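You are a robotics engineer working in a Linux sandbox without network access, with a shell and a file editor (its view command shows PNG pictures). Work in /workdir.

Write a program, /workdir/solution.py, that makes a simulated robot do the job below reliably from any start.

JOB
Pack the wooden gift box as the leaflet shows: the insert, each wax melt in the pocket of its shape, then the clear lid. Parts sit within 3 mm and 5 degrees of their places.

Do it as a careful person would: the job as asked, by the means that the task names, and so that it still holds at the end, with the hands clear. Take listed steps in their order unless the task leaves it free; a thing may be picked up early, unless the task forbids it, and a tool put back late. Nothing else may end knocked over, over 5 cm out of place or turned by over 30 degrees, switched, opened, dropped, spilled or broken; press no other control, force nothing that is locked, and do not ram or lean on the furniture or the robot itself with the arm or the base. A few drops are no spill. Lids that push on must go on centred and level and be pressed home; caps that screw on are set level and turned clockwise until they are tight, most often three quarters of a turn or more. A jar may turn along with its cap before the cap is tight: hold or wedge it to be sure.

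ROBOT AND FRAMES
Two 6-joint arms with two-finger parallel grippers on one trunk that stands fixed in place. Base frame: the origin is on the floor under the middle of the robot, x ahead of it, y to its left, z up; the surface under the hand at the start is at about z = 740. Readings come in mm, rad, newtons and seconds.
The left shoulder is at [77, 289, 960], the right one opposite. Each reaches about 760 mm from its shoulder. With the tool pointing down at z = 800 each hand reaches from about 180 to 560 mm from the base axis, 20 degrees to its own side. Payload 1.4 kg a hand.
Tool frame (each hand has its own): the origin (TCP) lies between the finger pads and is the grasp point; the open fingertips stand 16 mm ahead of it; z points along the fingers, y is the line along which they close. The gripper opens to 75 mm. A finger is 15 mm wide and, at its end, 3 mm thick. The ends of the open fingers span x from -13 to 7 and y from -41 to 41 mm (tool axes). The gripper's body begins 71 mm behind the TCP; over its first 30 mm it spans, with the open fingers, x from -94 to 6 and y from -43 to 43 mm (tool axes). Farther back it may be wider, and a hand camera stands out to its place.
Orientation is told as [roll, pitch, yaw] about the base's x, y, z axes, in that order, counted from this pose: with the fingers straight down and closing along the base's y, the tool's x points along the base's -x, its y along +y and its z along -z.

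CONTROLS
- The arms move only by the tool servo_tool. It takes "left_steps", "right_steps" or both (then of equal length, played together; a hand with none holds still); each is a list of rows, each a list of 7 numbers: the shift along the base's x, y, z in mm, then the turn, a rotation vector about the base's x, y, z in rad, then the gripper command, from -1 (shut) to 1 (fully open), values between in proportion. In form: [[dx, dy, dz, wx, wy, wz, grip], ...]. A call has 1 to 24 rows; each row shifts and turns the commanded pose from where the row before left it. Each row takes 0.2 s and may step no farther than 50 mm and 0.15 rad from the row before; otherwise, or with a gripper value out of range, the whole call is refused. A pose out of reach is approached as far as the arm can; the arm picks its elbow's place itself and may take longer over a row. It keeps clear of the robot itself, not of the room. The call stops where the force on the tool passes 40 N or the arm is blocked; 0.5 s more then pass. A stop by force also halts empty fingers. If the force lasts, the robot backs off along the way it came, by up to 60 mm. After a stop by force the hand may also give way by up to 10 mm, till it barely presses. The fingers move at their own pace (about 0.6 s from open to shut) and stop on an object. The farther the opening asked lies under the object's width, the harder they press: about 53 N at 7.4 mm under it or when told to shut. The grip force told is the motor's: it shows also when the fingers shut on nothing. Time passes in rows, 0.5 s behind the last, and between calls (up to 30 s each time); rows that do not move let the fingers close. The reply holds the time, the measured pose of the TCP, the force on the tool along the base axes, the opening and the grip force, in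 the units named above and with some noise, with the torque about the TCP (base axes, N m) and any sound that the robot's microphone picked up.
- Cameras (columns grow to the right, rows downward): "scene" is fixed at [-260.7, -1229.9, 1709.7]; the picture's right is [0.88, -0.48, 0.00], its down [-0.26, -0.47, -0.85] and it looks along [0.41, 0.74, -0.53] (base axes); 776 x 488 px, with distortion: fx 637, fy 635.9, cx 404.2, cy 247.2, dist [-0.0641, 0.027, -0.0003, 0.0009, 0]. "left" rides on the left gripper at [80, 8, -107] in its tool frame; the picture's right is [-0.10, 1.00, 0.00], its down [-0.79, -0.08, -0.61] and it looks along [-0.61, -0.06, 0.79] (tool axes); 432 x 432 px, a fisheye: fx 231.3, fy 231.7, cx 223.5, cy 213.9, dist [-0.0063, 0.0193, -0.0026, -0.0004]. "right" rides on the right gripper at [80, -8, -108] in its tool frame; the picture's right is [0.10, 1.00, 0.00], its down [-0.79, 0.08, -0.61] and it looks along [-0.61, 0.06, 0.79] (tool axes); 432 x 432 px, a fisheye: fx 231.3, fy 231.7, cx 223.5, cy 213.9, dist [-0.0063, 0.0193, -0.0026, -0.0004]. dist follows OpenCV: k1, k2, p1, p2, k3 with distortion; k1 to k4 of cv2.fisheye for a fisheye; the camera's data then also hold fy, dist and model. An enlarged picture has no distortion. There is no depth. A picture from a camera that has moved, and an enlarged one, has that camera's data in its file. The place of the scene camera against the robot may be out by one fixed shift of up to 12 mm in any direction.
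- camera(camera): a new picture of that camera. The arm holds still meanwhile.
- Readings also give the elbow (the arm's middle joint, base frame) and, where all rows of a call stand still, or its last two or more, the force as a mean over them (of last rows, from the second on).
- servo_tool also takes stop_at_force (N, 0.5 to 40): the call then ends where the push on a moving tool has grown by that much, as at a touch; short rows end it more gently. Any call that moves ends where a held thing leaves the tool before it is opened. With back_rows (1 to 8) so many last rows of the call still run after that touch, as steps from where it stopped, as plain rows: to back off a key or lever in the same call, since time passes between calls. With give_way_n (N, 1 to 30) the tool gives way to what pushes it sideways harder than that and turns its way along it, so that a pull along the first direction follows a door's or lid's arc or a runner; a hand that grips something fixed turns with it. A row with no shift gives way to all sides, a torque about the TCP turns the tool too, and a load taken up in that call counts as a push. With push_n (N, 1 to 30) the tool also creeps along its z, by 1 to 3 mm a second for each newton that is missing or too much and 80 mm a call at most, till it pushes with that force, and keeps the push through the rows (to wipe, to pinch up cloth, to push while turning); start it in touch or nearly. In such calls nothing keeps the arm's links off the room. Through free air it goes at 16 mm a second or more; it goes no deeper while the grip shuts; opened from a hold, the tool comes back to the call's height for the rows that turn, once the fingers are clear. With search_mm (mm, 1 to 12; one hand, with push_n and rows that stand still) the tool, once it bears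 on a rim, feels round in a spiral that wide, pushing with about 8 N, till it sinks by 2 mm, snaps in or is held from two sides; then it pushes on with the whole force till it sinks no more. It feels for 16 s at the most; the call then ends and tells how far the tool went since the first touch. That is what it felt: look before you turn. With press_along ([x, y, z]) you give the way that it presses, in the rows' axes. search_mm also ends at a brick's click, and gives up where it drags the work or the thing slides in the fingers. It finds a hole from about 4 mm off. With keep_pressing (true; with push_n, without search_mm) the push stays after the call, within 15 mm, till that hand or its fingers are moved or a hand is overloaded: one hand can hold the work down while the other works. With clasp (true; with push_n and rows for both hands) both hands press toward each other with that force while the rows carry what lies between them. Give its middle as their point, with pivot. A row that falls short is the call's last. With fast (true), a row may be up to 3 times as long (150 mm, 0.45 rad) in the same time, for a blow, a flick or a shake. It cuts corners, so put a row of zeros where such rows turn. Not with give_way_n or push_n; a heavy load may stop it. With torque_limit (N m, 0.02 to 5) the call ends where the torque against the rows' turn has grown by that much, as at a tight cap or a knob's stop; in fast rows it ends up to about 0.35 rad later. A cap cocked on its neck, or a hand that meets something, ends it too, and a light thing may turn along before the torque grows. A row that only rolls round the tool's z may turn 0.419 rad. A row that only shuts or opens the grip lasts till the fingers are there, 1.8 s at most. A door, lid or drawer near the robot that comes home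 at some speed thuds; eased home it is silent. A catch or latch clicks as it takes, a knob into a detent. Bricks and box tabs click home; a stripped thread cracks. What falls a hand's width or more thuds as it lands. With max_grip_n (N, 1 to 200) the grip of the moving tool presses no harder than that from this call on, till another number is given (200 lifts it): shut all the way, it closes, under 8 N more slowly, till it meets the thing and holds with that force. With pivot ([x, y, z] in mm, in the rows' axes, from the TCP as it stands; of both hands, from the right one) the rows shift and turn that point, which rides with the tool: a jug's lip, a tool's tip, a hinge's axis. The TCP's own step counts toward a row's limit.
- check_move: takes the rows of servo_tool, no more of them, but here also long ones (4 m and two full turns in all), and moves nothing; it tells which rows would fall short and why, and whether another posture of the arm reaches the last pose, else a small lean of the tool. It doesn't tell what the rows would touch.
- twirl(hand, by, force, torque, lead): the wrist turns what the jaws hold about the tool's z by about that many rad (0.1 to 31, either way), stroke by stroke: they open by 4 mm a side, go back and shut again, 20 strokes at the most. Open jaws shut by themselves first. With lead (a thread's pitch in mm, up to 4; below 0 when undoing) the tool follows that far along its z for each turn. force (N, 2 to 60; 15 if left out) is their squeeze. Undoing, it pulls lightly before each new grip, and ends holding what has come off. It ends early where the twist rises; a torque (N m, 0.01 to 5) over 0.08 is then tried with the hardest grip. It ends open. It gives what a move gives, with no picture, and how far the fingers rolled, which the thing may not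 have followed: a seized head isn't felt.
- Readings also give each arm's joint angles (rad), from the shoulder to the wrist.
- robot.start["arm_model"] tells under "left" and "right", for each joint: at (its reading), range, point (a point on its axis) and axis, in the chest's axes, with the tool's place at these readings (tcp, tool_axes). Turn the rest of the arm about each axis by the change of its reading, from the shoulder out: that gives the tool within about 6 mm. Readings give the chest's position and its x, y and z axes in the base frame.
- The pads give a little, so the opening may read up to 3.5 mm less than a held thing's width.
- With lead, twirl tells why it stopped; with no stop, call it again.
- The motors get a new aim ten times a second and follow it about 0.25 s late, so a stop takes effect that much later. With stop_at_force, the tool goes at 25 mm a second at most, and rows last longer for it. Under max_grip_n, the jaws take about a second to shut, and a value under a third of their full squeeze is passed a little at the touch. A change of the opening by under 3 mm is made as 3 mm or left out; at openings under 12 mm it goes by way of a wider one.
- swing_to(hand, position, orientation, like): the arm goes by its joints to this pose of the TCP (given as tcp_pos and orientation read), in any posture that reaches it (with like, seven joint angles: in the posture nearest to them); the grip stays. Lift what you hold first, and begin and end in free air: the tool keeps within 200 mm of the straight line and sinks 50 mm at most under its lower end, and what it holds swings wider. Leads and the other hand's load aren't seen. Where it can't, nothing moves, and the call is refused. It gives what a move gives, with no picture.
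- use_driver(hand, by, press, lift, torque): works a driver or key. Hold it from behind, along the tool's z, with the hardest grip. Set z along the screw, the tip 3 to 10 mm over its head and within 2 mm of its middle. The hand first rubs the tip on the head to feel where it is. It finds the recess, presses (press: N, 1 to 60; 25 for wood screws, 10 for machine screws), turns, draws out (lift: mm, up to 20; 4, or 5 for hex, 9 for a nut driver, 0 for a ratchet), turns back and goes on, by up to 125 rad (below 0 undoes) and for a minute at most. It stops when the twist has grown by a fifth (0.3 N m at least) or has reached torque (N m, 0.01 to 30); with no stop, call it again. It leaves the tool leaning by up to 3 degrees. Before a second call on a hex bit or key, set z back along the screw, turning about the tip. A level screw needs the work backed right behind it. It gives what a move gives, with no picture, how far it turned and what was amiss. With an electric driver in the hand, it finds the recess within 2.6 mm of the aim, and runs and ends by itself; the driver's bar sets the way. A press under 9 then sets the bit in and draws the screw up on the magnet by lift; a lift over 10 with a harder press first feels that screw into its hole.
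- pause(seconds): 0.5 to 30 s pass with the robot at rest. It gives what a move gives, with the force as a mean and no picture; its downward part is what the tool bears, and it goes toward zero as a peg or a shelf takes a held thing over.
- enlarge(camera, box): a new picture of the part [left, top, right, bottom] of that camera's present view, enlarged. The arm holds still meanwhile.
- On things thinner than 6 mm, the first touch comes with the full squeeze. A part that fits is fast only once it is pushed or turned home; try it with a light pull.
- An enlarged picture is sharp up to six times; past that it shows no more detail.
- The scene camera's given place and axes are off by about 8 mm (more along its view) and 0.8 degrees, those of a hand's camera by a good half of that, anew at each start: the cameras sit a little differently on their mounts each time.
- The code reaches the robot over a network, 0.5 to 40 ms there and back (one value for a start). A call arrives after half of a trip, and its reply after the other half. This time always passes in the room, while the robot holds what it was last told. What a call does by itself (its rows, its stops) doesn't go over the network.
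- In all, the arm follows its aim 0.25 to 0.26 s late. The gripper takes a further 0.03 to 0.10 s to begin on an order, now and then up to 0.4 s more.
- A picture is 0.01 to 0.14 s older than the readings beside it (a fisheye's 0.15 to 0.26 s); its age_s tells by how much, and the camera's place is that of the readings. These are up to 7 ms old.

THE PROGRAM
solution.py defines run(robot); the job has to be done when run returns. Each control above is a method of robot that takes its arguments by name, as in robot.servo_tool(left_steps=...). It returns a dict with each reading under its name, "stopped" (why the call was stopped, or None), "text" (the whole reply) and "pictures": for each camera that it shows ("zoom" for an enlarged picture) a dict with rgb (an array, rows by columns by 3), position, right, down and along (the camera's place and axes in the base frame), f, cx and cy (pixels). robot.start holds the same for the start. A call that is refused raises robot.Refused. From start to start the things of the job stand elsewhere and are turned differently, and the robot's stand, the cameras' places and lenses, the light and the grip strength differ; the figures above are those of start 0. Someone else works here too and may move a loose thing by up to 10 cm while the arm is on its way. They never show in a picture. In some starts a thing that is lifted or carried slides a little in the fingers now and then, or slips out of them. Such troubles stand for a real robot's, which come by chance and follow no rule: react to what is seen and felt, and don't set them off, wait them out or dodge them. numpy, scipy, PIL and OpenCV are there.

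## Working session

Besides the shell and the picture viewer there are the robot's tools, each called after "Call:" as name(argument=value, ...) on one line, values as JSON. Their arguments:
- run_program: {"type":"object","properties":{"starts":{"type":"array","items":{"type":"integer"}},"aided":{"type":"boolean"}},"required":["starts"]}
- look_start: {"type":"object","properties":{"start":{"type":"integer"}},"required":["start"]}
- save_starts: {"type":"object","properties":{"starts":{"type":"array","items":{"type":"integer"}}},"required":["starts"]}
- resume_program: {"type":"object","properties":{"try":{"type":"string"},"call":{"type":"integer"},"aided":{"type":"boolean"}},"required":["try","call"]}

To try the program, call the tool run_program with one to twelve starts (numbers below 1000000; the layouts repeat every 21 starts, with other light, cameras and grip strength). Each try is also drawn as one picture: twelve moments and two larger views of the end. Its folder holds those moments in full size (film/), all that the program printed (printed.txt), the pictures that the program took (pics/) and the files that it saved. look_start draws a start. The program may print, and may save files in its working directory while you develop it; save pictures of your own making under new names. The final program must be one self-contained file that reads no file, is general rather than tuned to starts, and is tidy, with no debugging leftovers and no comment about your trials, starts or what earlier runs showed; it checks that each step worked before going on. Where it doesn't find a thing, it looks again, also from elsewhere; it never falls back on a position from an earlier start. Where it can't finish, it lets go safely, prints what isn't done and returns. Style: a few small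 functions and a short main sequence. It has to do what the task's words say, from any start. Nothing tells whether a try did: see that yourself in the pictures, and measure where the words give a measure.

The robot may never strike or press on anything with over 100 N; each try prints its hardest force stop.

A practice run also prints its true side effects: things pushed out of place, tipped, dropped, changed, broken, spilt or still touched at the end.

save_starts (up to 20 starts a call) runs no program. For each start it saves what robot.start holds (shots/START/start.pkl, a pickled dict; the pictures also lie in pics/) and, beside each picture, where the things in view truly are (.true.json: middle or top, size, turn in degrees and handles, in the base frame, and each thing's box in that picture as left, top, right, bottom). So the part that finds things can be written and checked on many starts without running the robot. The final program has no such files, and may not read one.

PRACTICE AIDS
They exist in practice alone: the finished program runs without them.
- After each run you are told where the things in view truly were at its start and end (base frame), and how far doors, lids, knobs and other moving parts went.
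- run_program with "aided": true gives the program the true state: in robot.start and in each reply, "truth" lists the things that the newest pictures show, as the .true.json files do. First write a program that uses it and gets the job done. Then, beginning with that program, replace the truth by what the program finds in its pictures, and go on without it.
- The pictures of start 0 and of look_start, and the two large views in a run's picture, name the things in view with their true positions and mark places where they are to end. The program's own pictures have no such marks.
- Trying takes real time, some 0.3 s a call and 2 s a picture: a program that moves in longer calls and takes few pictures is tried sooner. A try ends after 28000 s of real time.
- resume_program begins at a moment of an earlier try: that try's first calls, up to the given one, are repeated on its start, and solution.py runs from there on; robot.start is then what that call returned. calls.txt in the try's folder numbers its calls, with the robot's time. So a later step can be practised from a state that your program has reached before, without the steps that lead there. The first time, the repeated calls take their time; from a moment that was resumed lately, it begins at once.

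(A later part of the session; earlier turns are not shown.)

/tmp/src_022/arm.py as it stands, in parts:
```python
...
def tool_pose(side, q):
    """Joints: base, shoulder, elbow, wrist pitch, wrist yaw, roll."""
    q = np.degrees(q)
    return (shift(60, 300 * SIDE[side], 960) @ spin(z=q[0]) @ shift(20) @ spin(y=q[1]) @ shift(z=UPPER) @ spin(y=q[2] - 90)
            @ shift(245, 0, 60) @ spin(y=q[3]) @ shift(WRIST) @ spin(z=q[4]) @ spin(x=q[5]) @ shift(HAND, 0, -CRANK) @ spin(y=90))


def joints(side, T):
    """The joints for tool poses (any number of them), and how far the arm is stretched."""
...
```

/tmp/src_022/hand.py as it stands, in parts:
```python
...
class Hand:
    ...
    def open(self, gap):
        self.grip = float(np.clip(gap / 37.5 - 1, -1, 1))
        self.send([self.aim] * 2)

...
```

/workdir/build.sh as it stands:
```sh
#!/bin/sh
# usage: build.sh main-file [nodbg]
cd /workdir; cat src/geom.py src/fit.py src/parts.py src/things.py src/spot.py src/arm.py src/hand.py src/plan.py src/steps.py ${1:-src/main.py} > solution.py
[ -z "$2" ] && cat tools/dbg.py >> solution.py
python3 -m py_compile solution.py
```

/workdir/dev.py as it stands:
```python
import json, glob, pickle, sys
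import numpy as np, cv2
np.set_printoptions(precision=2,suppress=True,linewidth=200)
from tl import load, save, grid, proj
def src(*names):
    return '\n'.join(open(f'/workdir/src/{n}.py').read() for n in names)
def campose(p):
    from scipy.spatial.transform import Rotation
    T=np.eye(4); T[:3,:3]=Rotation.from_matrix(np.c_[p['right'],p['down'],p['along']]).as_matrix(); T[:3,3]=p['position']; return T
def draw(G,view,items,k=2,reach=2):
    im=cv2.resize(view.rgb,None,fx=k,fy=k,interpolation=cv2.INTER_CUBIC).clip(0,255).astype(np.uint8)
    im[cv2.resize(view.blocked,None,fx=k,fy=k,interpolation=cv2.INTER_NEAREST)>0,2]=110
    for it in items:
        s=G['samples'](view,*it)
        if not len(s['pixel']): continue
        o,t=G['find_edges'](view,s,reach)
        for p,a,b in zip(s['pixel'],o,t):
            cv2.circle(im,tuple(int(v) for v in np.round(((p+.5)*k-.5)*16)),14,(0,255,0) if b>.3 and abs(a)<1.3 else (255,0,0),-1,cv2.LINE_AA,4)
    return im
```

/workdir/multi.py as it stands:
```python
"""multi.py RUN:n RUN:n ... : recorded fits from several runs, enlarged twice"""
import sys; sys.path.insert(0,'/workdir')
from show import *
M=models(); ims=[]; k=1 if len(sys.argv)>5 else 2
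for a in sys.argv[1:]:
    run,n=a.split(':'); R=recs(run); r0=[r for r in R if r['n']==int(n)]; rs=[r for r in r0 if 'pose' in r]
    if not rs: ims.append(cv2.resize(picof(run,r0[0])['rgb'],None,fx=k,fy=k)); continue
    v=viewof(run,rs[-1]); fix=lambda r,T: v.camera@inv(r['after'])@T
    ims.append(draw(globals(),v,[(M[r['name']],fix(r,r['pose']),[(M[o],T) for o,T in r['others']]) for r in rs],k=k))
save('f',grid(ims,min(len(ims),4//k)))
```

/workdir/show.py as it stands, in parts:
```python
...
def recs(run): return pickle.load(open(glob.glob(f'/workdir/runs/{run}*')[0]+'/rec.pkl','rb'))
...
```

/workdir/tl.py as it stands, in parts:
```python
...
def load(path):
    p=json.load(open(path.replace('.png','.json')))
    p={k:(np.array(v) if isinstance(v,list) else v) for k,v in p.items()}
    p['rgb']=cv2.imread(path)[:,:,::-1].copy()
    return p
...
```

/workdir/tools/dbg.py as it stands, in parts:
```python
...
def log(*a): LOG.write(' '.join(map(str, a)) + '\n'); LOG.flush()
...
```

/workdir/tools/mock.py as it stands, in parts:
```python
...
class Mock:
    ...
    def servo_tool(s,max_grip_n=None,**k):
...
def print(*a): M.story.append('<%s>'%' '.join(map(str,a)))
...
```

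```bash
cd /workdir && awk '/drop/ && /PICK/{c++} c>=1 && c<=4' runs/025_start6/log.txt | grep -v swoop | cut -c1-150 | head -70; grep plan runs/025_start6/log.txt | tail -12
```

```text
PICK #289 t447 left drop  
  #293 drop ok 0.88(4) f813 [394.3 -71.4 739.9] yaw 165.1 tilt 0.1 true [403.0, -69.0] z740.0 yaw 165.0 tilt 0
  settle x2 [ 0.9 -0.6  0.7] 0.2deg F [ 5.4 -5.5 -1.6]
  #296 drop ok 0.73(7) f1181 [392.9 -71.8 740.1] yaw 164.6 tilt 0.0 true [403.0, -69.0] z740.0 yaw 165.0 tilt 0
  settle x5 [ 0.6 -0.3  0.2] 0.3deg F [-3.6  1.7 -2. ]
  #302 drop ok 0.74(7) f1182 [392.6 -70.  739.7] yaw 164.1 tilt 0.1 true [403.0, -69.0] z740.0 yaw 165.0 tilt 0
  settle x4 [ 0.8  0.1 -0.3] 0.2deg F [ 3.2 -3.2 -0.1]
  #307 drop ok 0.78(7) f1197 [394.2 -73.4 740.3] yaw 164.4 tilt 0.1 true [403.0, -69.0] z740.0 yaw 165.0 tilt 0
  settle x5 [ 0.1  0.6 -0.2] 0.1deg F [ 0.3 -1.4 -2.6]
  #313 drop ok 0.68(7) f1197 [392.4 -70.3 739.9] yaw 163.6 tilt 0.1 true [403.0, -69.0] z740.0 yaw 165.0 tilt 0
  settle x2 [-0.1  0.5 -0.8] 0.1deg F [ 3.6 -4.1 -1.3]
  shut gap 27.3 21.9
  #318 drop ok 0.82(7) f1197 [392.1 -71.9 763.4] yaw 163.9 tilt 0.8 true [403.0, -70.0] z763.0 yaw 166.0 tilt 0
 plan left width 27 lean 24 head -93>-32 via [386.7 -71.3 740. ] yaw -135.0 tilt 0.0
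PUT_DOWN #318 t487 left drop 
  #323 drop ok 0.81(9) f1114 [387.3 -72.4 774.8] yaw -134.7 tilt 0.5 true [399.0, -71.0] z772.0 yaw -133.0 tilt 1
  settle x2 [ 1.2 -2.1  1.8] 0.5deg F [ 0.7 -0.1  4.2]
   !! left hand out of reach, approached as far as the arm can: row 1 (row 1: the arm can't take that pose from this posture; short by 0.0 mm and 0.05
  #328 drop ok 0.87(4) f1009 [389.7 -73.5 740.2] yaw -134.6 tilt 0.0 true [400.0, -73.0] z740.0 yaw -134.0 tilt 0
 plan left width 28 lean 24 head -58>-14 
PICK #328 t505 left drop  
  #331 drop ok 0.88(4) f822 [389.1 -74.7 739.9] yaw -134.9 tilt 0.0 true [400.0, -73.0] z740.0 yaw -134.0 tilt 0
  settle x5 [-2.6  4.2 -7.9] 1.2deg F [-3.9  6.3  1.6]
  #337 drop ok 0.73(7) f1239 [388.8 -75.8 740.3] yaw -134.9 tilt 0.0 true [400.0, -73.0] z740.0 yaw -134.0 tilt 0
  settle x5 [-4.9  6.9 -9.4] 1.3deg F [ 0.2  0.5 -2.9]
  #343 drop ok 0.82(7) f1251 [388.  -75.7 739.9] yaw -134.7 tilt 0.1 true [400.0, -73.0] z740.0 yaw -134.0 tilt 0
  settle x5 [-0.2  3.1 -8.1] 1.1deg F [-2.4  3.2  0.4]
  #349 drop ok 0.80(7) f1247 [389.3 -76.3 740.2] yaw -135.0 tilt 0.1 true [400.0, -73.0] z740.0 yaw -134.0 tilt 0
  settle x5 [-1.3  3.2 -8.5] 1.3deg F [ 1.1 -0.4 -0.1]
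  #355 drop ok 0.81(7) f1231 [389.4 -76.5 740.2] yaw -134.9 tilt 0.0 true [400.0, -73.0] z740.0 yaw -134.0 tilt 0
  settle x5 [-1.7  3.5 -8.8] 1.2deg F [-1.7  3.2 -1.4]
PRINT #360 the fingers don't get round the drop
RECOVER #360 t551
 plan left width 28 lean 24 head -66>-23 
PICK #361 t554 left drop  
  #365 drop ok 0.88(4) f827 [389.1 -77.3 740. ] yaw -135.0 tilt 0.0 true [400.0, -73.0] z740.0 yaw -134.0 tilt 0
  settle x5 [-3.7  0.8 -7.1] 1.4deg F [-1.6  3.2 -1.2]
  #371 drop ok 0.78(7) f1235 [389.1 -77.9 740.1] yaw -134.6 tilt 0.1 true [400.0, -73.0] z740.0 yaw -134.0 tilt 0
  settle x5 [-2.8  0.9 -6. ] 1.4deg F [-1.5  2.2 -1.1]
  #377 drop ok 0.80(7) f1247 [389.2 -77.8 740. ] yaw -135.0 tilt 0.1 true [400.0, -73.0] z740.0 yaw -134.0 tilt 0
  settle x5 [-3.2  1.3 -6. ] 1.3deg F [ 0.1  0.3 -2. ]
  #383 drop ok 0.78(7) f1231 [389.6 -78.2 740.1] yaw -134.8 tilt 0.1 true [400.0, -73.0] z740.0 yaw -134.0 tilt 0
  settle x5 [-3.4  1.6 -6. ] 1.4deg F [-1.5  1.7 -1. ]
  #389 drop ok 0.75(7) f1247 [388.8 -77.9 739.9] yaw -135.3 tilt 0.1 true [400.0, -73.0] z740.0 yaw -134.0 tilt 0
  settle x5 [-2.3  0.5 -4. ] 1.3deg F [-0.5  1.  -0.5]
  shut gap 27.6 22.1
  #397 drop ok 0.84(7) f1231 [384.7 -82.5 757.3] yaw -134.8 tilt 1.2 true [395.0, -76.0] z756.0 yaw -134.0 tilt 2
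 plan left width 28 lean 26 head -67>-52 via [386.7 -71.3 740. ] yaw -120.0 tilt 0.0
PUT_DOWN #397 t602 left drop 
  #401 drop ok 0.85(9) f1158 [384.5 -68.4 766.5] yaw -119.9 tilt 0.8 true [396.0, -62.0] z766.0 yaw -119.0 tilt 2
  settle x2 [ 6.5 -6.4  2.4] 3.3deg F [-3.2  2.2  3.9]
   !! left hand out of reach, approached as far as the arm can: row 1 (row 1: the arm can't take that pose from this posture; short by 0.0 mm and 0.05
  #406 drop ok 0.81(9) f1055 [393.5 -77.7 740.1] yaw -120.3 tilt 0.0 true [404.0, -72.0] z740.0 yaw -120.0 tilt 0
 plan left width 28 lean 24 head -52>-23 
PICK #406 t616 left drop  
  #410 drop ok 0.87(4) f847 [393.9 -78.3 739.9] yaw -120.1 tilt 0.0 true [404.0, -72.0] z740.0 yaw -120.0 tilt 0
  settle x5 [ -2.6   4.3 -11.6] 3.3deg F [-3.9  6.   2.3]
  #416 drop ok 0.77(7) f1272 [392.6 -77.6 740. ] yaw -120.2 tilt 0.0 true [404.0, -72.0] z740.0 yaw -120.0 tilt 0
  settle x5 [-7.6  8.9 -9.4] 2.0deg F [-6.   7.6  4.2]
  #422 drop ok 0.81(7) f1338 [393.  -78.9 740. ] yaw -120.2 tilt 0.0 true [404.0, -72.0] z740.0 yaw -120.0 tilt 0
  settle x5 [-8.3 10.6 -9.7] 1.8deg F [-6.2  6.6  3.9]
  #428 drop ok 0.82(7) f1357 [393.  -78.9 740. ] yaw -120.2 tilt 0.0 true [404.0, -72.0] z740.0 yaw -120.0 tilt 0
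  settle x5 [-8.  10.3 -9.5] 1.9deg F [-4.3  7.3  4.4]
  #434 drop ok 0.82(7) f1338 [392.9 -78.8 740. ] yaw -120.3 tilt 0.0 true [404.0, -72.0] z740.0 yaw -120.0 tilt 0
  settle x5 [-8.1 10.4 -9.3] 1.9deg F [-6.2  8.2  3.3]
PRINT #439 the fingers don't get round the drop
RECOVER #439 t666
 plan left width 28 lean 24 head -43>-14 
 plan left width 28 lean 24 head -66>-23 
 plan left width 28 lean 26 head -67>-52 via [386.7 -71.3 740. ] yaw -120.0 tilt 0.0
 plan left width 28 lean 24 head -52>-23 
 plan left width 28 lean 24 head -43>-14 
 plan left width 28 lean 24 head -17>12 
 plan left width 28 lean 27 head -10>20 
 plan left width 28 lean 24 head -53>-23 
 plan left width 28 lean 24 head -44>-14 
 plan left width 28 lean 24 head -17>12 
 plan left width 28 lean 27 head -10>20 
 plan right width 28 lean 42 head -10>20 
 plan right width 27 lean 42 head -9>20 via [426.7 -71.3 740. ] yaw -90.0 tilt 0.0
```

```bash
cd /workdir && cat > /tmp/t.py <<'EOF'
import sys; sys.path.insert(0,'/workdir')
from show import *
exec(src('spot','plan'))
np.set_printoptions(precision=3)
R=recs('025_start6')
for r in R:
    if 'motors' in r and r['n'] in (313,323,328,331,337,343,401,410,416,422,446,452,480,486,514,520,548,554): print(r['n'],r['motors'],r['offsets'],joints('left',tool_pose('left',r['motors']))[1].round(),r['hand'][:3,3].round())
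S=pickle.load(open('shots/6/start.pkl','rb'))
for j in S['arm_model']['left']['joints'] if 'joints' in S['arm_model']['left'] else S['arm_model']['left'].items(): print(j)
EOF
python3 /tmp/t.py | cut -c1-250; grep "out of reach" runs/025_start6/log.txt
```

```text
313 [-0.791  0.918  1.33   0.548 -0.314  0.806] [-0.     0.004  0.007  0.037  0.013 -0.025] 442.0 [396. -67. 768.]
323 [-0.869  0.768  1.501  0.414  0.108 -0.257] [-0.     0.003  0.007  0.036  0.012 -0.024] 417.0 [381. -67. 800.]
328 [-0.86   0.717  1.599  0.278  0.078 -0.243] [-0.     0.003  0.007  0.036  0.012 -0.024] 402.0 [383. -72. 802.]
331 [-0.82   0.731  1.517  0.394 -0.131  0.18 ] [-0.     0.005  0.009  0.035  0.012 -0.024] 415.0 [384. -68. 811.]
337 [-0.836  0.806  1.525  0.344 -0.094  0.18 ] [-0.     0.003  0.007  0.034  0.011 -0.025] 413.0 [382. -66. 778.]
343 [-0.836  0.845  1.52   0.323 -0.093  0.18 ] [-0.     0.006  0.007  0.032  0.01  -0.024] 414.0 [380. -64. 759.]
401 [-0.838  0.745  1.585  0.328 -0.06   0.082] [-0.     0.007  0.006  0.021  0.003 -0.027] 404.0 [379. -62. 790.]
410 [-0.841  0.74   1.545  0.344 -0.042  0.082] [-0.     0.009  0.007  0.021  0.002 -0.031] 410.0 [386. -70. 801.]
416 [-0.843  0.798  1.567  0.267 -0.039  0.079] [-0.     0.007  0.006  0.021  0.003 -0.03 ] 407.0 [387. -70. 774.]
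422 [-0.843  0.819  1.593  0.248 -0.039  0.079] [-0.     0.007  0.006  0.02   0.002 -0.031] 403.0 [380. -65. 758.]
('at', [0.49986, 0.20595, 0.0, 1.4289, 1.50081, 1.57778, 0.48852])
('range', [[-2.58309, 3.01942], [-1.53589, 2.05949], [0.0, 0.0], [0.03491, 3.05433], [-1.53589, 1.53589], [0.03491, 3.10669], [-2.05949, 2.05949]])
('point', [[60.0, 300.0, -40.9], [77.5, 290.4, 0.0], [77.5, 290.4, 0.0], [124.9, 264.5, 258.4], [342.9, 145.5, 302.6], [377.9, 126.4, 228.9], [343.6, 145.4, 193.3]])
('axis', [[0.0, 0.0, -1.0], [0.4792, 0.8777, 0.0], [0.0, 0.0, 0.0], [0.4792, 0.8777, 0.0], [0.4792, 0.8777, 0.0], [0.8777, -0.4792, 0.006], [-0.0086, -0.0033, 1.0]])
('slides', [False, False, False, False, False, False, False])
('tcp', [300.7, 146.4, 62.0])
('tool_axes', [[-0.9999, 0.0113, -0.0086], [0.0113, 0.9999, 0.0034], [0.0086, 0.0033, -1.0]])
   !! left hand out of reach, approached as far as the arm can: row 1 (row 1: the arm can't take that pose from this posture; short by 0.0 mm and 0.052 rad)
   !! left hand out of reach, approached as far as the arm can: row 1 (row 1: the arm can't take that pose from this posture; short by 0.0 mm and 0.052 rad)
```

```bash
cd /workdir && cat > /tmp/e.py <<'EOF'


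def run(robot):
    np.set_printoptions(precision=3)
    def show(tag, r):
        log(tag, r.get('time_s'), r.get('left_tcp_pos'), r.get('left_orientation'), r.get('left_joint angles'), r.get('left_finger_gap'), '|', [l for l in r['text'].split('\n') if not l.startswith(('left_', 'right_', 'chest', 'time', 'truth'))][:3])
    show('start', robot.start)
    show('check0', robot.check_move(left_steps=[[0,0,0,0,0,0,0]]))
    show('open', robot.servo_tool(left_steps=[[0,0,0,0,0,0,0.05]]*2))
    for row in ([0,0,8,0,0,0],[5,-5,15,-.03,-.03,0],[5,-5,15,.03,.03,0],[0,0,20,0,0,0.03]):
        show('check', robot.check_move(left_steps=[row+[0.05]]))
    r = robot.servo_tool(left_steps=[[0,0,10,0,0,0,0.05]]*4); show('up', r)
    p, o, q = list(r['left_tcp_pos']), list(r['left_orientation']), list(r['left_joint angles'])
    show('swing', robot.swing_to(hand='left', position=p, orientation=o, like=q))
    show('still', robot.servo_tool(left_steps=[[0,0,0,0,0,0,0.05]]*3))
    show('up', robot.servo_tool(left_steps=[[0,0,10,0,0,0,0.05]]*3+[[0,0,0,0,0,0,0.05]]*2))
    show('down', robot.servo_tool(left_steps=[[0,0,-10,0,0,0,0.05]]*3+[[0,0,0,0,0,0,0.05]]*2))
    show('up', robot.servo_tool(left_steps=[[0,0,10,0,0,0,0.05]]*3+[[0,0,0,0,0,0,0.05]]*2))
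    show('swing', robot.swing_to(hand='left', position=p, orientation=o, like=q))
    show('swing', robot.swing_to(hand='left', position=p, orientation=o, like=q))
    show('up', robot.servo_tool(left_steps=[[0,0,10,0,0,0,0.05]]*3+[[0,0,0,0,0,0,0.05]]*2))
    show('down', robot.servo_tool(left_steps=[[0,0,-10,0,0,0,0.05]]*3+[[0,0,0,0,0,0,0.05]]*2))
    r = robot.servo_tool(left_steps=[[45,0,10,0,0,0,0.05]]*6); show('far', r); log(list(r.keys()))
    show('back', robot.servo_tool(left_steps=[[-45,0,-10,0,0,0,0.05]]*2))
EOF
./build.sh /tmp/e.py; sed -n '323,328p' runs/025_start6/calls.txt; grep -c "out of reach" runs/02*/log.txt | grep -v ":0"
```

```text
323 497.1 s enlarge
324 500.1 s servo_tool
325 501.4 s servo_tool
326 502.7 s servo_tool
327 505.1 s servo_tool
328 505.1 s enlarge
runs/020_start1/log.txt:10
runs/022_start5/log.txt:10
runs/022_start9/log.txt:2
runs/025_start6/log.txt:2
```

Call:
resume_program(try="025_start6", call=325, aided=true)

```text
start 6: the program ran to its end; ended at 517 s after 18 calls; force stops 0; side effects: none; picture: runs/026_start6/film.png
truly, at the start (base frame, mm): cream box insert middle [569.0, -212.0, 754.0], turned 1.0 degrees; pink heart wax melt middle [397.0, 64.0, 751.0], turned -175.0 degrees; orange hexagon wax melt middle [405.0, 131.0, 751.0], turned -28.0 degrees; yellow star wax melt middle [473.0, -12.0, 751.0], turned 55.0 degrees; blue drop wax melt middle [403.0, -69.0, 751.0], turned 165.0 degrees; green square wax melt middle [478.0, -108.0, 751.0], turned 47.0 degrees; purple triangle wax melt middle [484.0, 87.0, 751.0], turned 78.0 degrees; clear ribboned lid middle [597.0, 268.0, 767.0], turned -9.0 degrees; mould funnel middle [473.0, 415.0, 754.0], turned -80.0 degrees; wooden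 gift box middle [618.0, 25.0, 749.0], turned -90.0 degrees
truly, at the end (base frame, mm): cream box insert middle [614.0, 23.0, 760.0], turned -90.0 degrees; pink heart wax melt middle [645.0, 85.0, 761.0], turned -90.0 degrees; orange hexagon wax melt middle [646.0, 23.0, 761.0], turned -30.0 degrees; yellow star wax melt middle [644.0, -38.0, 761.0], turned 55.0 degrees; blue drop wax melt middle [400.0, -73.0, 751.0], turned -134.0 degrees; green square wax melt middle [582.0, 24.0, 761.0], turned 89.0 degrees; purple triangle wax melt middle [580.0, -36.0, 761.0], turned 31.0 degrees; clear ribboned lid middle [597.0, 268.0, 767.0], turned -9.0 degrees; wooden gift box middle [615.0, 24.0, 749.0], turned -90.0 degrees; leaflet middle [832.0, 25.0, 873.0], turned -90.0 degrees
```

```bash
cd /workdir && cut -c1-420 runs/026_start6/log.txt
```

```text
start 501.4 [388.3, -75.8, 771.7] [-0.034, -0.483, -0.588] [0.864, 0.824, 0.0, 1.55, 0.291, 1.667, 0.244] 27.3 | ["left joints allow a turn about the tool's z of: [2.269, -1.745]"]
check0 None None None None None | ['every row is in reach']
   !! left hand out of reach, approached as far as the arm can: row 1 (row 1: the arm can't take that pose from this posture; short by 0.0 mm and 0.052 rad)
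open 502.7 [388.7, -76.7, 772.6] [-0.035, -0.487, -0.587] [0.864, 0.822, 0.0, 1.55, 0.291, 1.665, 0.244] 39.4 | ["left hand out of reach, approached as far as the arm can: row 1 (row 1: the arm can't take that pose from this posture; short by 0.0 mm and 0.052 rad)", "left joints allow a turn about the tool's z of: [2.269, -1.745]"]
check None None None None None | ['every row is in reach']
check None None None None None | ['every row is in reach']
check None None None None None | ['every row is in reach']
check None None None None None | ['every row is in reach']
up 504.1 [379.5, -62.9, 783.5] [-0.03, -0.476, -0.586] [0.86, 0.75, 0.0, 1.628, 0.293, 1.665, 0.243] 39.4 | ["left joints allow a turn about the tool's z of: [2.269, -1.745]"]
swing 504.8 [377.7, -62.3, 782.2] [-0.028, -0.471, -0.588] [0.862, 0.752, 0.0, 1.63, 0.298, 1.667, 0.244] 39.4 | []
still 505.9 [377.7, -62.2, 782.2] [-0.028, -0.471, -0.588] [0.862, 0.752, 0.0, 1.63, 0.298, 1.667, 0.244] 39.4 | ["left joints allow a turn about the tool's z of: [2.269, -1.745]"]
up 507.4 [375.0, -57.8, 798.1] [-0.021, -0.449, -0.592] [0.86, 0.717, 0.0, 1.611, 0.374, 1.665, 0.243] 39.4 | ["left joints allow a turn about the tool's z of: [2.269, -1.745]"]
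down 509.0 [382.2, -66.9, 795.9] [-0.036, -0.495, -0.585] [0.86, 0.73, 0.0, 1.614, 0.309, 1.667, 0.244] 39.4 | ["left joints allow a turn about the tool's z of: [2.269, -1.745]"]
up 510.5 [374.1, -56.7, 795.8] [-0.019, -0.441, -0.592] [0.86, 0.723, 0.0, 1.611, 0.375, 1.665, 0.243] 39.4 | ["left joints allow a turn about the tool's z of: [2.269, -1.745]"]
swing 511.2 [381.6, -66.3, 797.2] [-0.035, -0.491, -0.584] [0.86, 0.726, 0.0, 1.613, 0.319, 1.667, 0.244] 39.4 | []
swing 512.0 [382.6, -67.4, 796.2] [-0.037, -0.497, -0.585] [0.86, 0.73, 0.0, 1.614, 0.309, 1.667, 0.244] 39.4 | []
up 513.5 [373.6, -56.8, 796.2] [-0.019, -0.441, -0.593] [0.86, 0.721, 0.0, 1.611, 0.377, 1.665, 0.243] 39.4 | ["left joints allow a turn about the tool's z of: [2.269, -1.745]"]
down 515.0 [381.7, -66.9, 794.6] [-0.035, -0.492, -0.587] [0.862, 0.735, 0.0, 1.613, 0.312, 1.667, 0.244] 39.4 | ["left joints allow a turn about the tool's z of: [2.269, -1.745]"]
   !! left hand out of reach, approached as far as the arm can: row 4 (row 4: the arm is stretched; short by 22.0 mm and 0.0 rad)
far 516.5 [545.9, -65.5, 831.8] [-0.026, -0.524, -0.571] [0.642, 1.326, 0.0, 0.332, 0.958, 1.58, 0.061] 39.4 | ['left hand out of reach, approached as far as the arm can: row 4 (row 4: the arm is stretched; short by 22.0 mm and 0.0 rad)', "left joints allow a turn about the tool's z of: [0.524, -0.349]"]
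['stopped', 'text', 'time_s', 'left_tcp_pos', 'left_orientation', 'left_wrist_force', 'left_moment', 'left_finger_gap', 'left_gripper_force', 'left_joint angles', 'left_elbow', 'left hand out of reach, approached as far as the arm can', 'right_tcp_pos', 'right_orientation', 'right_wrist_force', 'right_moment', 'right_finger_gap', 'right_gripper_force', 'right_joint angles', 'right_elbow', "left joints allow a turn ab
back 517.5 [433.6, -56.8, 782.9] [-0.023, -0.396, -0.621] [0.761, 0.927, 0.0, 1.279, 0.539, 1.602, 0.129] 39.4 | ["left joints allow a turn about the tool's z of: [2.269, -1.92]"]
END calls 18 sim 518 cpu 0
```

```bash
cd /workdir && sed -n '/PICK #53/,/PICK #125/p' runs/025_start9/log.txt | cut -c1-140; sed -n '/PICK #138/,/PICK #191/p' runs/025_start2/log.txt | grep -v swoop | tail -22 | cut -c1-140; grep -B9 "PICK #53" runs/025_start9/log.txt | cut -c1-140
```

```text
PICK #53 t73 right insert  
  #56 insert FAIL 0.19(4) f285 [ 370.8 -191.5  740.2] yaw 0.7 tilt 0.0 true [289.0, -199.0] z740.0 yaw -1.0 tilt 0
  #57 insert FAIL 0.21(4) f230 [ 370.8 -191.5  740.2] yaw 0.7 tilt 0.0 true [289.0, -199.0] z740.0 yaw -1.0 tilt 0
  #58 insert FAIL 0.22(4) f230 [ 370.8 -191.5  740.2] yaw 0.7 tilt 0.0 true [289.0, -199.0] z740.0 yaw -1.0 tilt 0
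PRINT #58 the insert isn't where it was
RECOVER #58 t79
  #63 insert FAIL 0.03(4) f421 [ 472. -460.  740.] yaw 40.0 tilt 0.0 true [289.0, -199.0] z740.0 yaw -1.0 tilt 0
  #64 insert FAIL 0.01(4) f519 [ 532. -384.  740.] yaw 60.0 tilt 0.0 true [289.0, -199.0] z740.0 yaw -1.0 tilt 0
  #65 insert FAIL 0.07(4) f357 [ 436. -384.  740.] yaw 90.0 tilt 0.0 true [289.0, -199.0] z740.0 yaw -1.0 tilt 0
SURVEY #65 lost ['insert'] right [  0.   -2.7  -4.8 -20.1  15.7   0.6]
  #71 insert FAIL 0.11(4) f779 [772. 140. 740.] yaw 80.0 tilt 0.0 true [289.0, -199.0] z740.0 yaw -1.0 tilt 0
  #72 insert FAIL 0.32(4) f573 [636. -56. 740.] yaw 85.0 tilt 0.0 true [289.0, -199.0] z740.0 yaw -1.0 tilt 0
SURVEY #72 lost ['insert'] left [  0.   -4.7  -6.  -23.2  -5.5 -31.4]
  #75 insert FAIL 0.15(4) f383 [140. -36. 740.] yaw 90.0 tilt 0.0 true [289.0, -199.0] z740.0 yaw -1.0 tilt 0
  #76 insert FAIL 0.21(4) f710 [624. 132. 740.] yaw 65.0 tilt 0.0 true [289.0, -199.0] z740.0 yaw -1.0 tilt 0
SURVEY #76 lost ['insert'] left [  0.   -4.7  -6.  -23.2  -5.5 -31.4]
  #81 insert FAIL 0.10(4) f375 [ 412. -400.  740.] yaw 90.0 tilt 0.0 true [289.0, -199.0] z740.0 yaw -1.0 tilt 0
  #82 insert FAIL 0.00(4) f582 [ 648. -380.  740.] yaw 55.0 tilt 0.0 true [289.0, -199.0] z740.0 yaw -1.0 tilt 0
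  #83 insert FAIL 0.06(4) f451 [ 564. -396.  740.] yaw 95.0 tilt 0.0 true [289.0, -199.0] z740.0 yaw -1.0 tilt 0
SURVEY #83 lost ['insert'] right [  0.   -2.7  -4.8 -20.1  15.7   0.6]
  #86 insert FAIL 0.06(4) f563 [ 492. -388.  740.] yaw 90.0 tilt 0.0 true [289.0, -199.0] z740.0 yaw -1.0 tilt 0
  #87 insert FAIL 0.09(4) f373 [ 288. -360.  740.] yaw 5.0 tilt 0.0 true [289.0, -199.0] z740.0 yaw -1.0 tilt 0
  #88 insert FAIL 0.11(4) f492 [ 336. -484.  740.] yaw 95.0 tilt 0.0 true [289.0, -199.0] z740.0 yaw -1.0 tilt 0
SURVEY #88 lost ['insert'] right [  0.   -2.7  -4.8 -20.1  15.7   0.6]
  #94 insert FAIL 0.14(4) f677 [760. 112. 740.] yaw 90.0 tilt 0.0 true [289.0, -199.0] z740.0 yaw -1.0 tilt 0
  #95 insert FAIL 0.22(4) f526 [ 688. -124.  740.] yaw 35.0 tilt 0.0 true [289.0, -199.0] z740.0 yaw -1.0 tilt 0
SURVEY #95 lost ['insert'] left [  0.   -4.7  -6.  -23.2  -5.5 -31.4]
  #98 insert FAIL 0.22(4) f548 [624.  40. 740.] yaw 40.0 tilt 0.0 true [289.0, -199.0] z740.0 yaw -1.0 tilt 0
  #99 insert FAIL 0.21(4) f581 [648. 120. 740.] yaw 90.0 tilt 0.0 true [289.0, -199.0] z740.0 yaw -1.0 tilt 0
  #100 insert FAIL 0.22(4) f499 [644. 544. 740.] yaw 140.0 tilt 0.0 true [289.0, -199.0] z740.0 yaw -1.0 tilt 0
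SURVEY #100 lost ['insert'] left [  0.   -4.7  -6.  -23.2  -5.5 -31.4]
  #103 insert FAIL 0.19(4) f444 [144.  68. 740.] yaw 90.0 tilt 0.0 true [289.0, -199.0] z740.0 yaw -1.0 tilt 0
SURVEY #103 lost ['insert'] left [  0.   -4.7  -6.  -23.2  -5.5 -31.4]
  #106 insert FAIL 0.27(4) f716 [656.  28. 740.] yaw 90.0 tilt 0.0 true [289.0, -199.0] z740.0 yaw -1.0 tilt 0
  #107 insert ok 0.93(4) f409 [ 292.  -198.5  740.1] yaw -1.8 tilt 0.0 true [289.0, -199.0] z740.0 yaw -1.0 tilt 0
  #108 insert FAIL 0.12(4) f511 [ 372. -280.  740.] yaw 90.0 tilt 0.0 true [289.0, -199.0] z740.0 yaw -1.0 tilt 0
SURVEY #108 lost ['insert'] left [  0.    0.1  -2.  -22.    3.8 -30.1]
  #115 insert FAIL 0.06(4) f403 [ 612. -388.  740.] yaw 95.0 tilt 0.0 true [289.0, -199.0] z740.0 yaw -1.0 tilt 0
  #116 insert FAIL 0.21(4) f748 [772.  60. 740.] yaw 0.0 tilt 0.0 true [289.0, -199.0] z740.0 yaw -1.0 tilt 0
  #117 insert FAIL 0.02(4) f508 [ 688. -360.  740.] yaw 50.0 tilt 0.0 true [289.0, -199.0] z740.0 yaw -1.0 tilt 0
SURVEY #117 lost ['insert'] right [  0.   -2.7  -4.8 -20.1  15.7   0.6]
  #120 insert FAIL 0.00(4) f698 [ 660. -456.  740.] yaw 150.0 tilt 0.0 true [289.0, -199.0] z740.0 yaw -1.0 tilt 0
  #121 insert FAIL 0.08(4) f348 [ 424. -500.  740.] yaw 85.0 tilt 0.0 true [289.0, -199.0] z740.0 yaw -1.0 tilt 0
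  #122 insert FAIL 0.03(4) f484 [ 580. -460.  740.] yaw 90.0 tilt 0.0 true [289.0, -199.0] z740.0 yaw -1.0 tilt 0
SURVEY #122 lost ['insert'] right [  0.   -2.7  -4.8 -20.1  15.7   0.6]
  #125 insert ok 0.88(4) f398 [ 291.3 -198.9  740. ] yaw 0.9 tilt 0.0 true [289.0, -199.0] z740.0 yaw -1.0 tilt 0
SURVEY #125 lost [] right [  0.   -4.   -6.7 -19.1  13.6   0.5]
 plan right width 31 lean 15 head 91>-2 
PICK #125 t206 right insert  
  #164 insert FAIL 0.35(2) f345 [559.9  71.6 745.8] yaw -88.6 tilt 0.0 true [566.0, 72.0] z746.0 yaw -90.0 tilt 0
  #165 insert ok 0.80(9) f344 [561.3  69.1 746.8] yaw -88.9 tilt 0.1 true [566.0, 72.0] z746.0 yaw -90.0 tilt 0
  misfit 3.7 13.4 14.6 [-2.8 -2.  14. ] [-0.4 -1.9 -0.7]
  #172 heart ok 0.78(7) f352 [595.6 130.7 767.3] yaw -88.5 tilt 2.2 true [600.0, 138.0] z769.0 yaw -89.0 tilt 1
  #172 insert ok 0.81(7) f352 [561.5  68.7 745.6] yaw -89.1 tilt 0.2 true [566.0, 71.0] z746.0 yaw -90.0 tilt 0
  misfit 2.9 17.6 19.0 [ 0.5  2.7 18.4] [-0.3 -2.2  0.7]
  #174 heart ok 0.80(7) f352 [597.1 130.6 767.5] yaw -89.6 tilt 2.1 true [601.0, 138.0] z769.0 yaw -90.0 tilt 1
  #174 insert ok 0.82(7) f352 [561.8  68.5 745.9] yaw -88.8 tilt 0.1 true [566.0, 71.0] z746.0 yaw -90.0 tilt 0
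  misfit 4.6 17.1 18.4 [ 0.5  4.3 17.7] [ 0.6 -1.9 -0.8]
  #176 heart FAIL 0.44(7) f352 [595.5 130.2 756.5] yaw -89.6 tilt 2.1 true [599.0, 138.0] z758.0 yaw -90.0 tilt 0
  #177 heart FAIL 0.49(9) f1074 [595.5 130.2 756.5] yaw -89.6 tilt 2.1 true [599.0, 138.0] z758.0 yaw -90.0 tilt 0
  #178 heart FAIL 0.57(9) f813 [595.5 130.2 756.5] yaw -89.6 tilt 2.1 true [599.0, 138.0] z758.0 yaw -90.0 tilt 0
  #179 heart FAIL 0.55(9) f503 [595.5 130.2 756.5] yaw -89.6 tilt 2.1 true [599.0, 138.0] z758.0 yaw -90.0 tilt 0
PRINT #179 the heart isn't where it was
RECOVER #179 t291
 plan left width 33 lean 39 head -88>-44 via [428.5 139.8 740. ] yaw -45.0 tilt 0.0
PUT_DOWN #181 t296 left heart 
  #186 heart ok 0.78(9) f1098 [427.3 140.7 778.2] yaw -44.2 tilt 0.8 true [434.0, 145.0] z777.0 yaw -46.0 tilt 3
  settle x2 [2.5 0.3 3. ] 0.4deg F [0.  0.3 2.1]
  #191 heart ok 0.64(9) f1031 [429.5 140.2 739.8] yaw -44.2 tilt 0.1 true [437.0, 144.0] z740.0 yaw -47.0 tilt 0
 plan left width 33 lean 24 head 1>-44 
PICK #191 t316 left heart  
  #38 insert FAIL 0.12(4) f371 [ 292. -372.  740.] yaw 5.0 tilt 0.0 true [364.0, -195.0] z740.0 yaw -2.0 tilt 0
  #39 insert ok 0.87(4) f513 [ 370.8 -191.5  740.2] yaw 0.7 tilt 0.0 true [364.0, -195.0] z740.0 yaw -2.0 tilt 0
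SURVEY #39 lost ['lid'] right [  0.   -2.7  -4.8 -20.1  15.7   0.6]
SURVEY #45 lost ['lid'] left [  0.   -4.2  -8.7 -13.   -4.5 -24.4]
  #48 lid ok 0.90(4) f287 [428.  258.9 740. ] yaw 14.2 tilt 0.0 true [423.0, 260.0] z740.0 yaw 15.0 tilt 0
SURVEY #48 lost ['lid'] left [  0.   -3.9  -9.  -15.7  -8.2 -28.1]
  #51 lid ok 0.89(4) f494 [428.9 257.9 740.2] yaw -165.8 tilt 0.1 true [423.0, 260.0] z740.0 yaw 15.0 tilt 0
SURVEY #51 lost [] left [  0.   -4.7  -6.  -23.2  -5.5 -31.4]
 plan right width 31 lean 15 head 91>-2 
PICK #53 t73 right insert  
```

```bash
cd /workdir && grep -h "heart ok" runs/025_start2/log.txt | head -4 | cut -c1-60; python3 multi.py 025_start2:141 025_start2:191 025_start2:177 025_start2:186
```

```text
  #15 heart ok 0.72(9) f1154 [403.2  83.5 739.9] yaw 64.8 ti
  #145 heart ok 0.65(9) f793 [401.8  85.9 739.9] yaw 64.5 ti
  #147 heart ok 0.60(7) f1223 [401.9  87.4 740.1] yaw 64.2 t
  #149 heart ok 0.67(7) f1195 [401.   87.9 740.1] yaw 63.6 tTraceback (most recent call last):
  File "/workdir/multi.py", line 7, in <module>
    if not rs: ims.append(cv2.resize(picof(run,r0[0])['rgb'],None,fx=k,fy=k)); continue
                                               ~~^^^
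IndexError: list index out of range
```

```bash
cd /workdir && python3 multi.py 025_start2:147 025_start2:15 025_start2:177 025_start2:186 && python3 -c "
import cv2; im=cv2.imread('/workdir/v/f.png'); print(im.shape)"
```

```text
(1728, 1728, 3)
```

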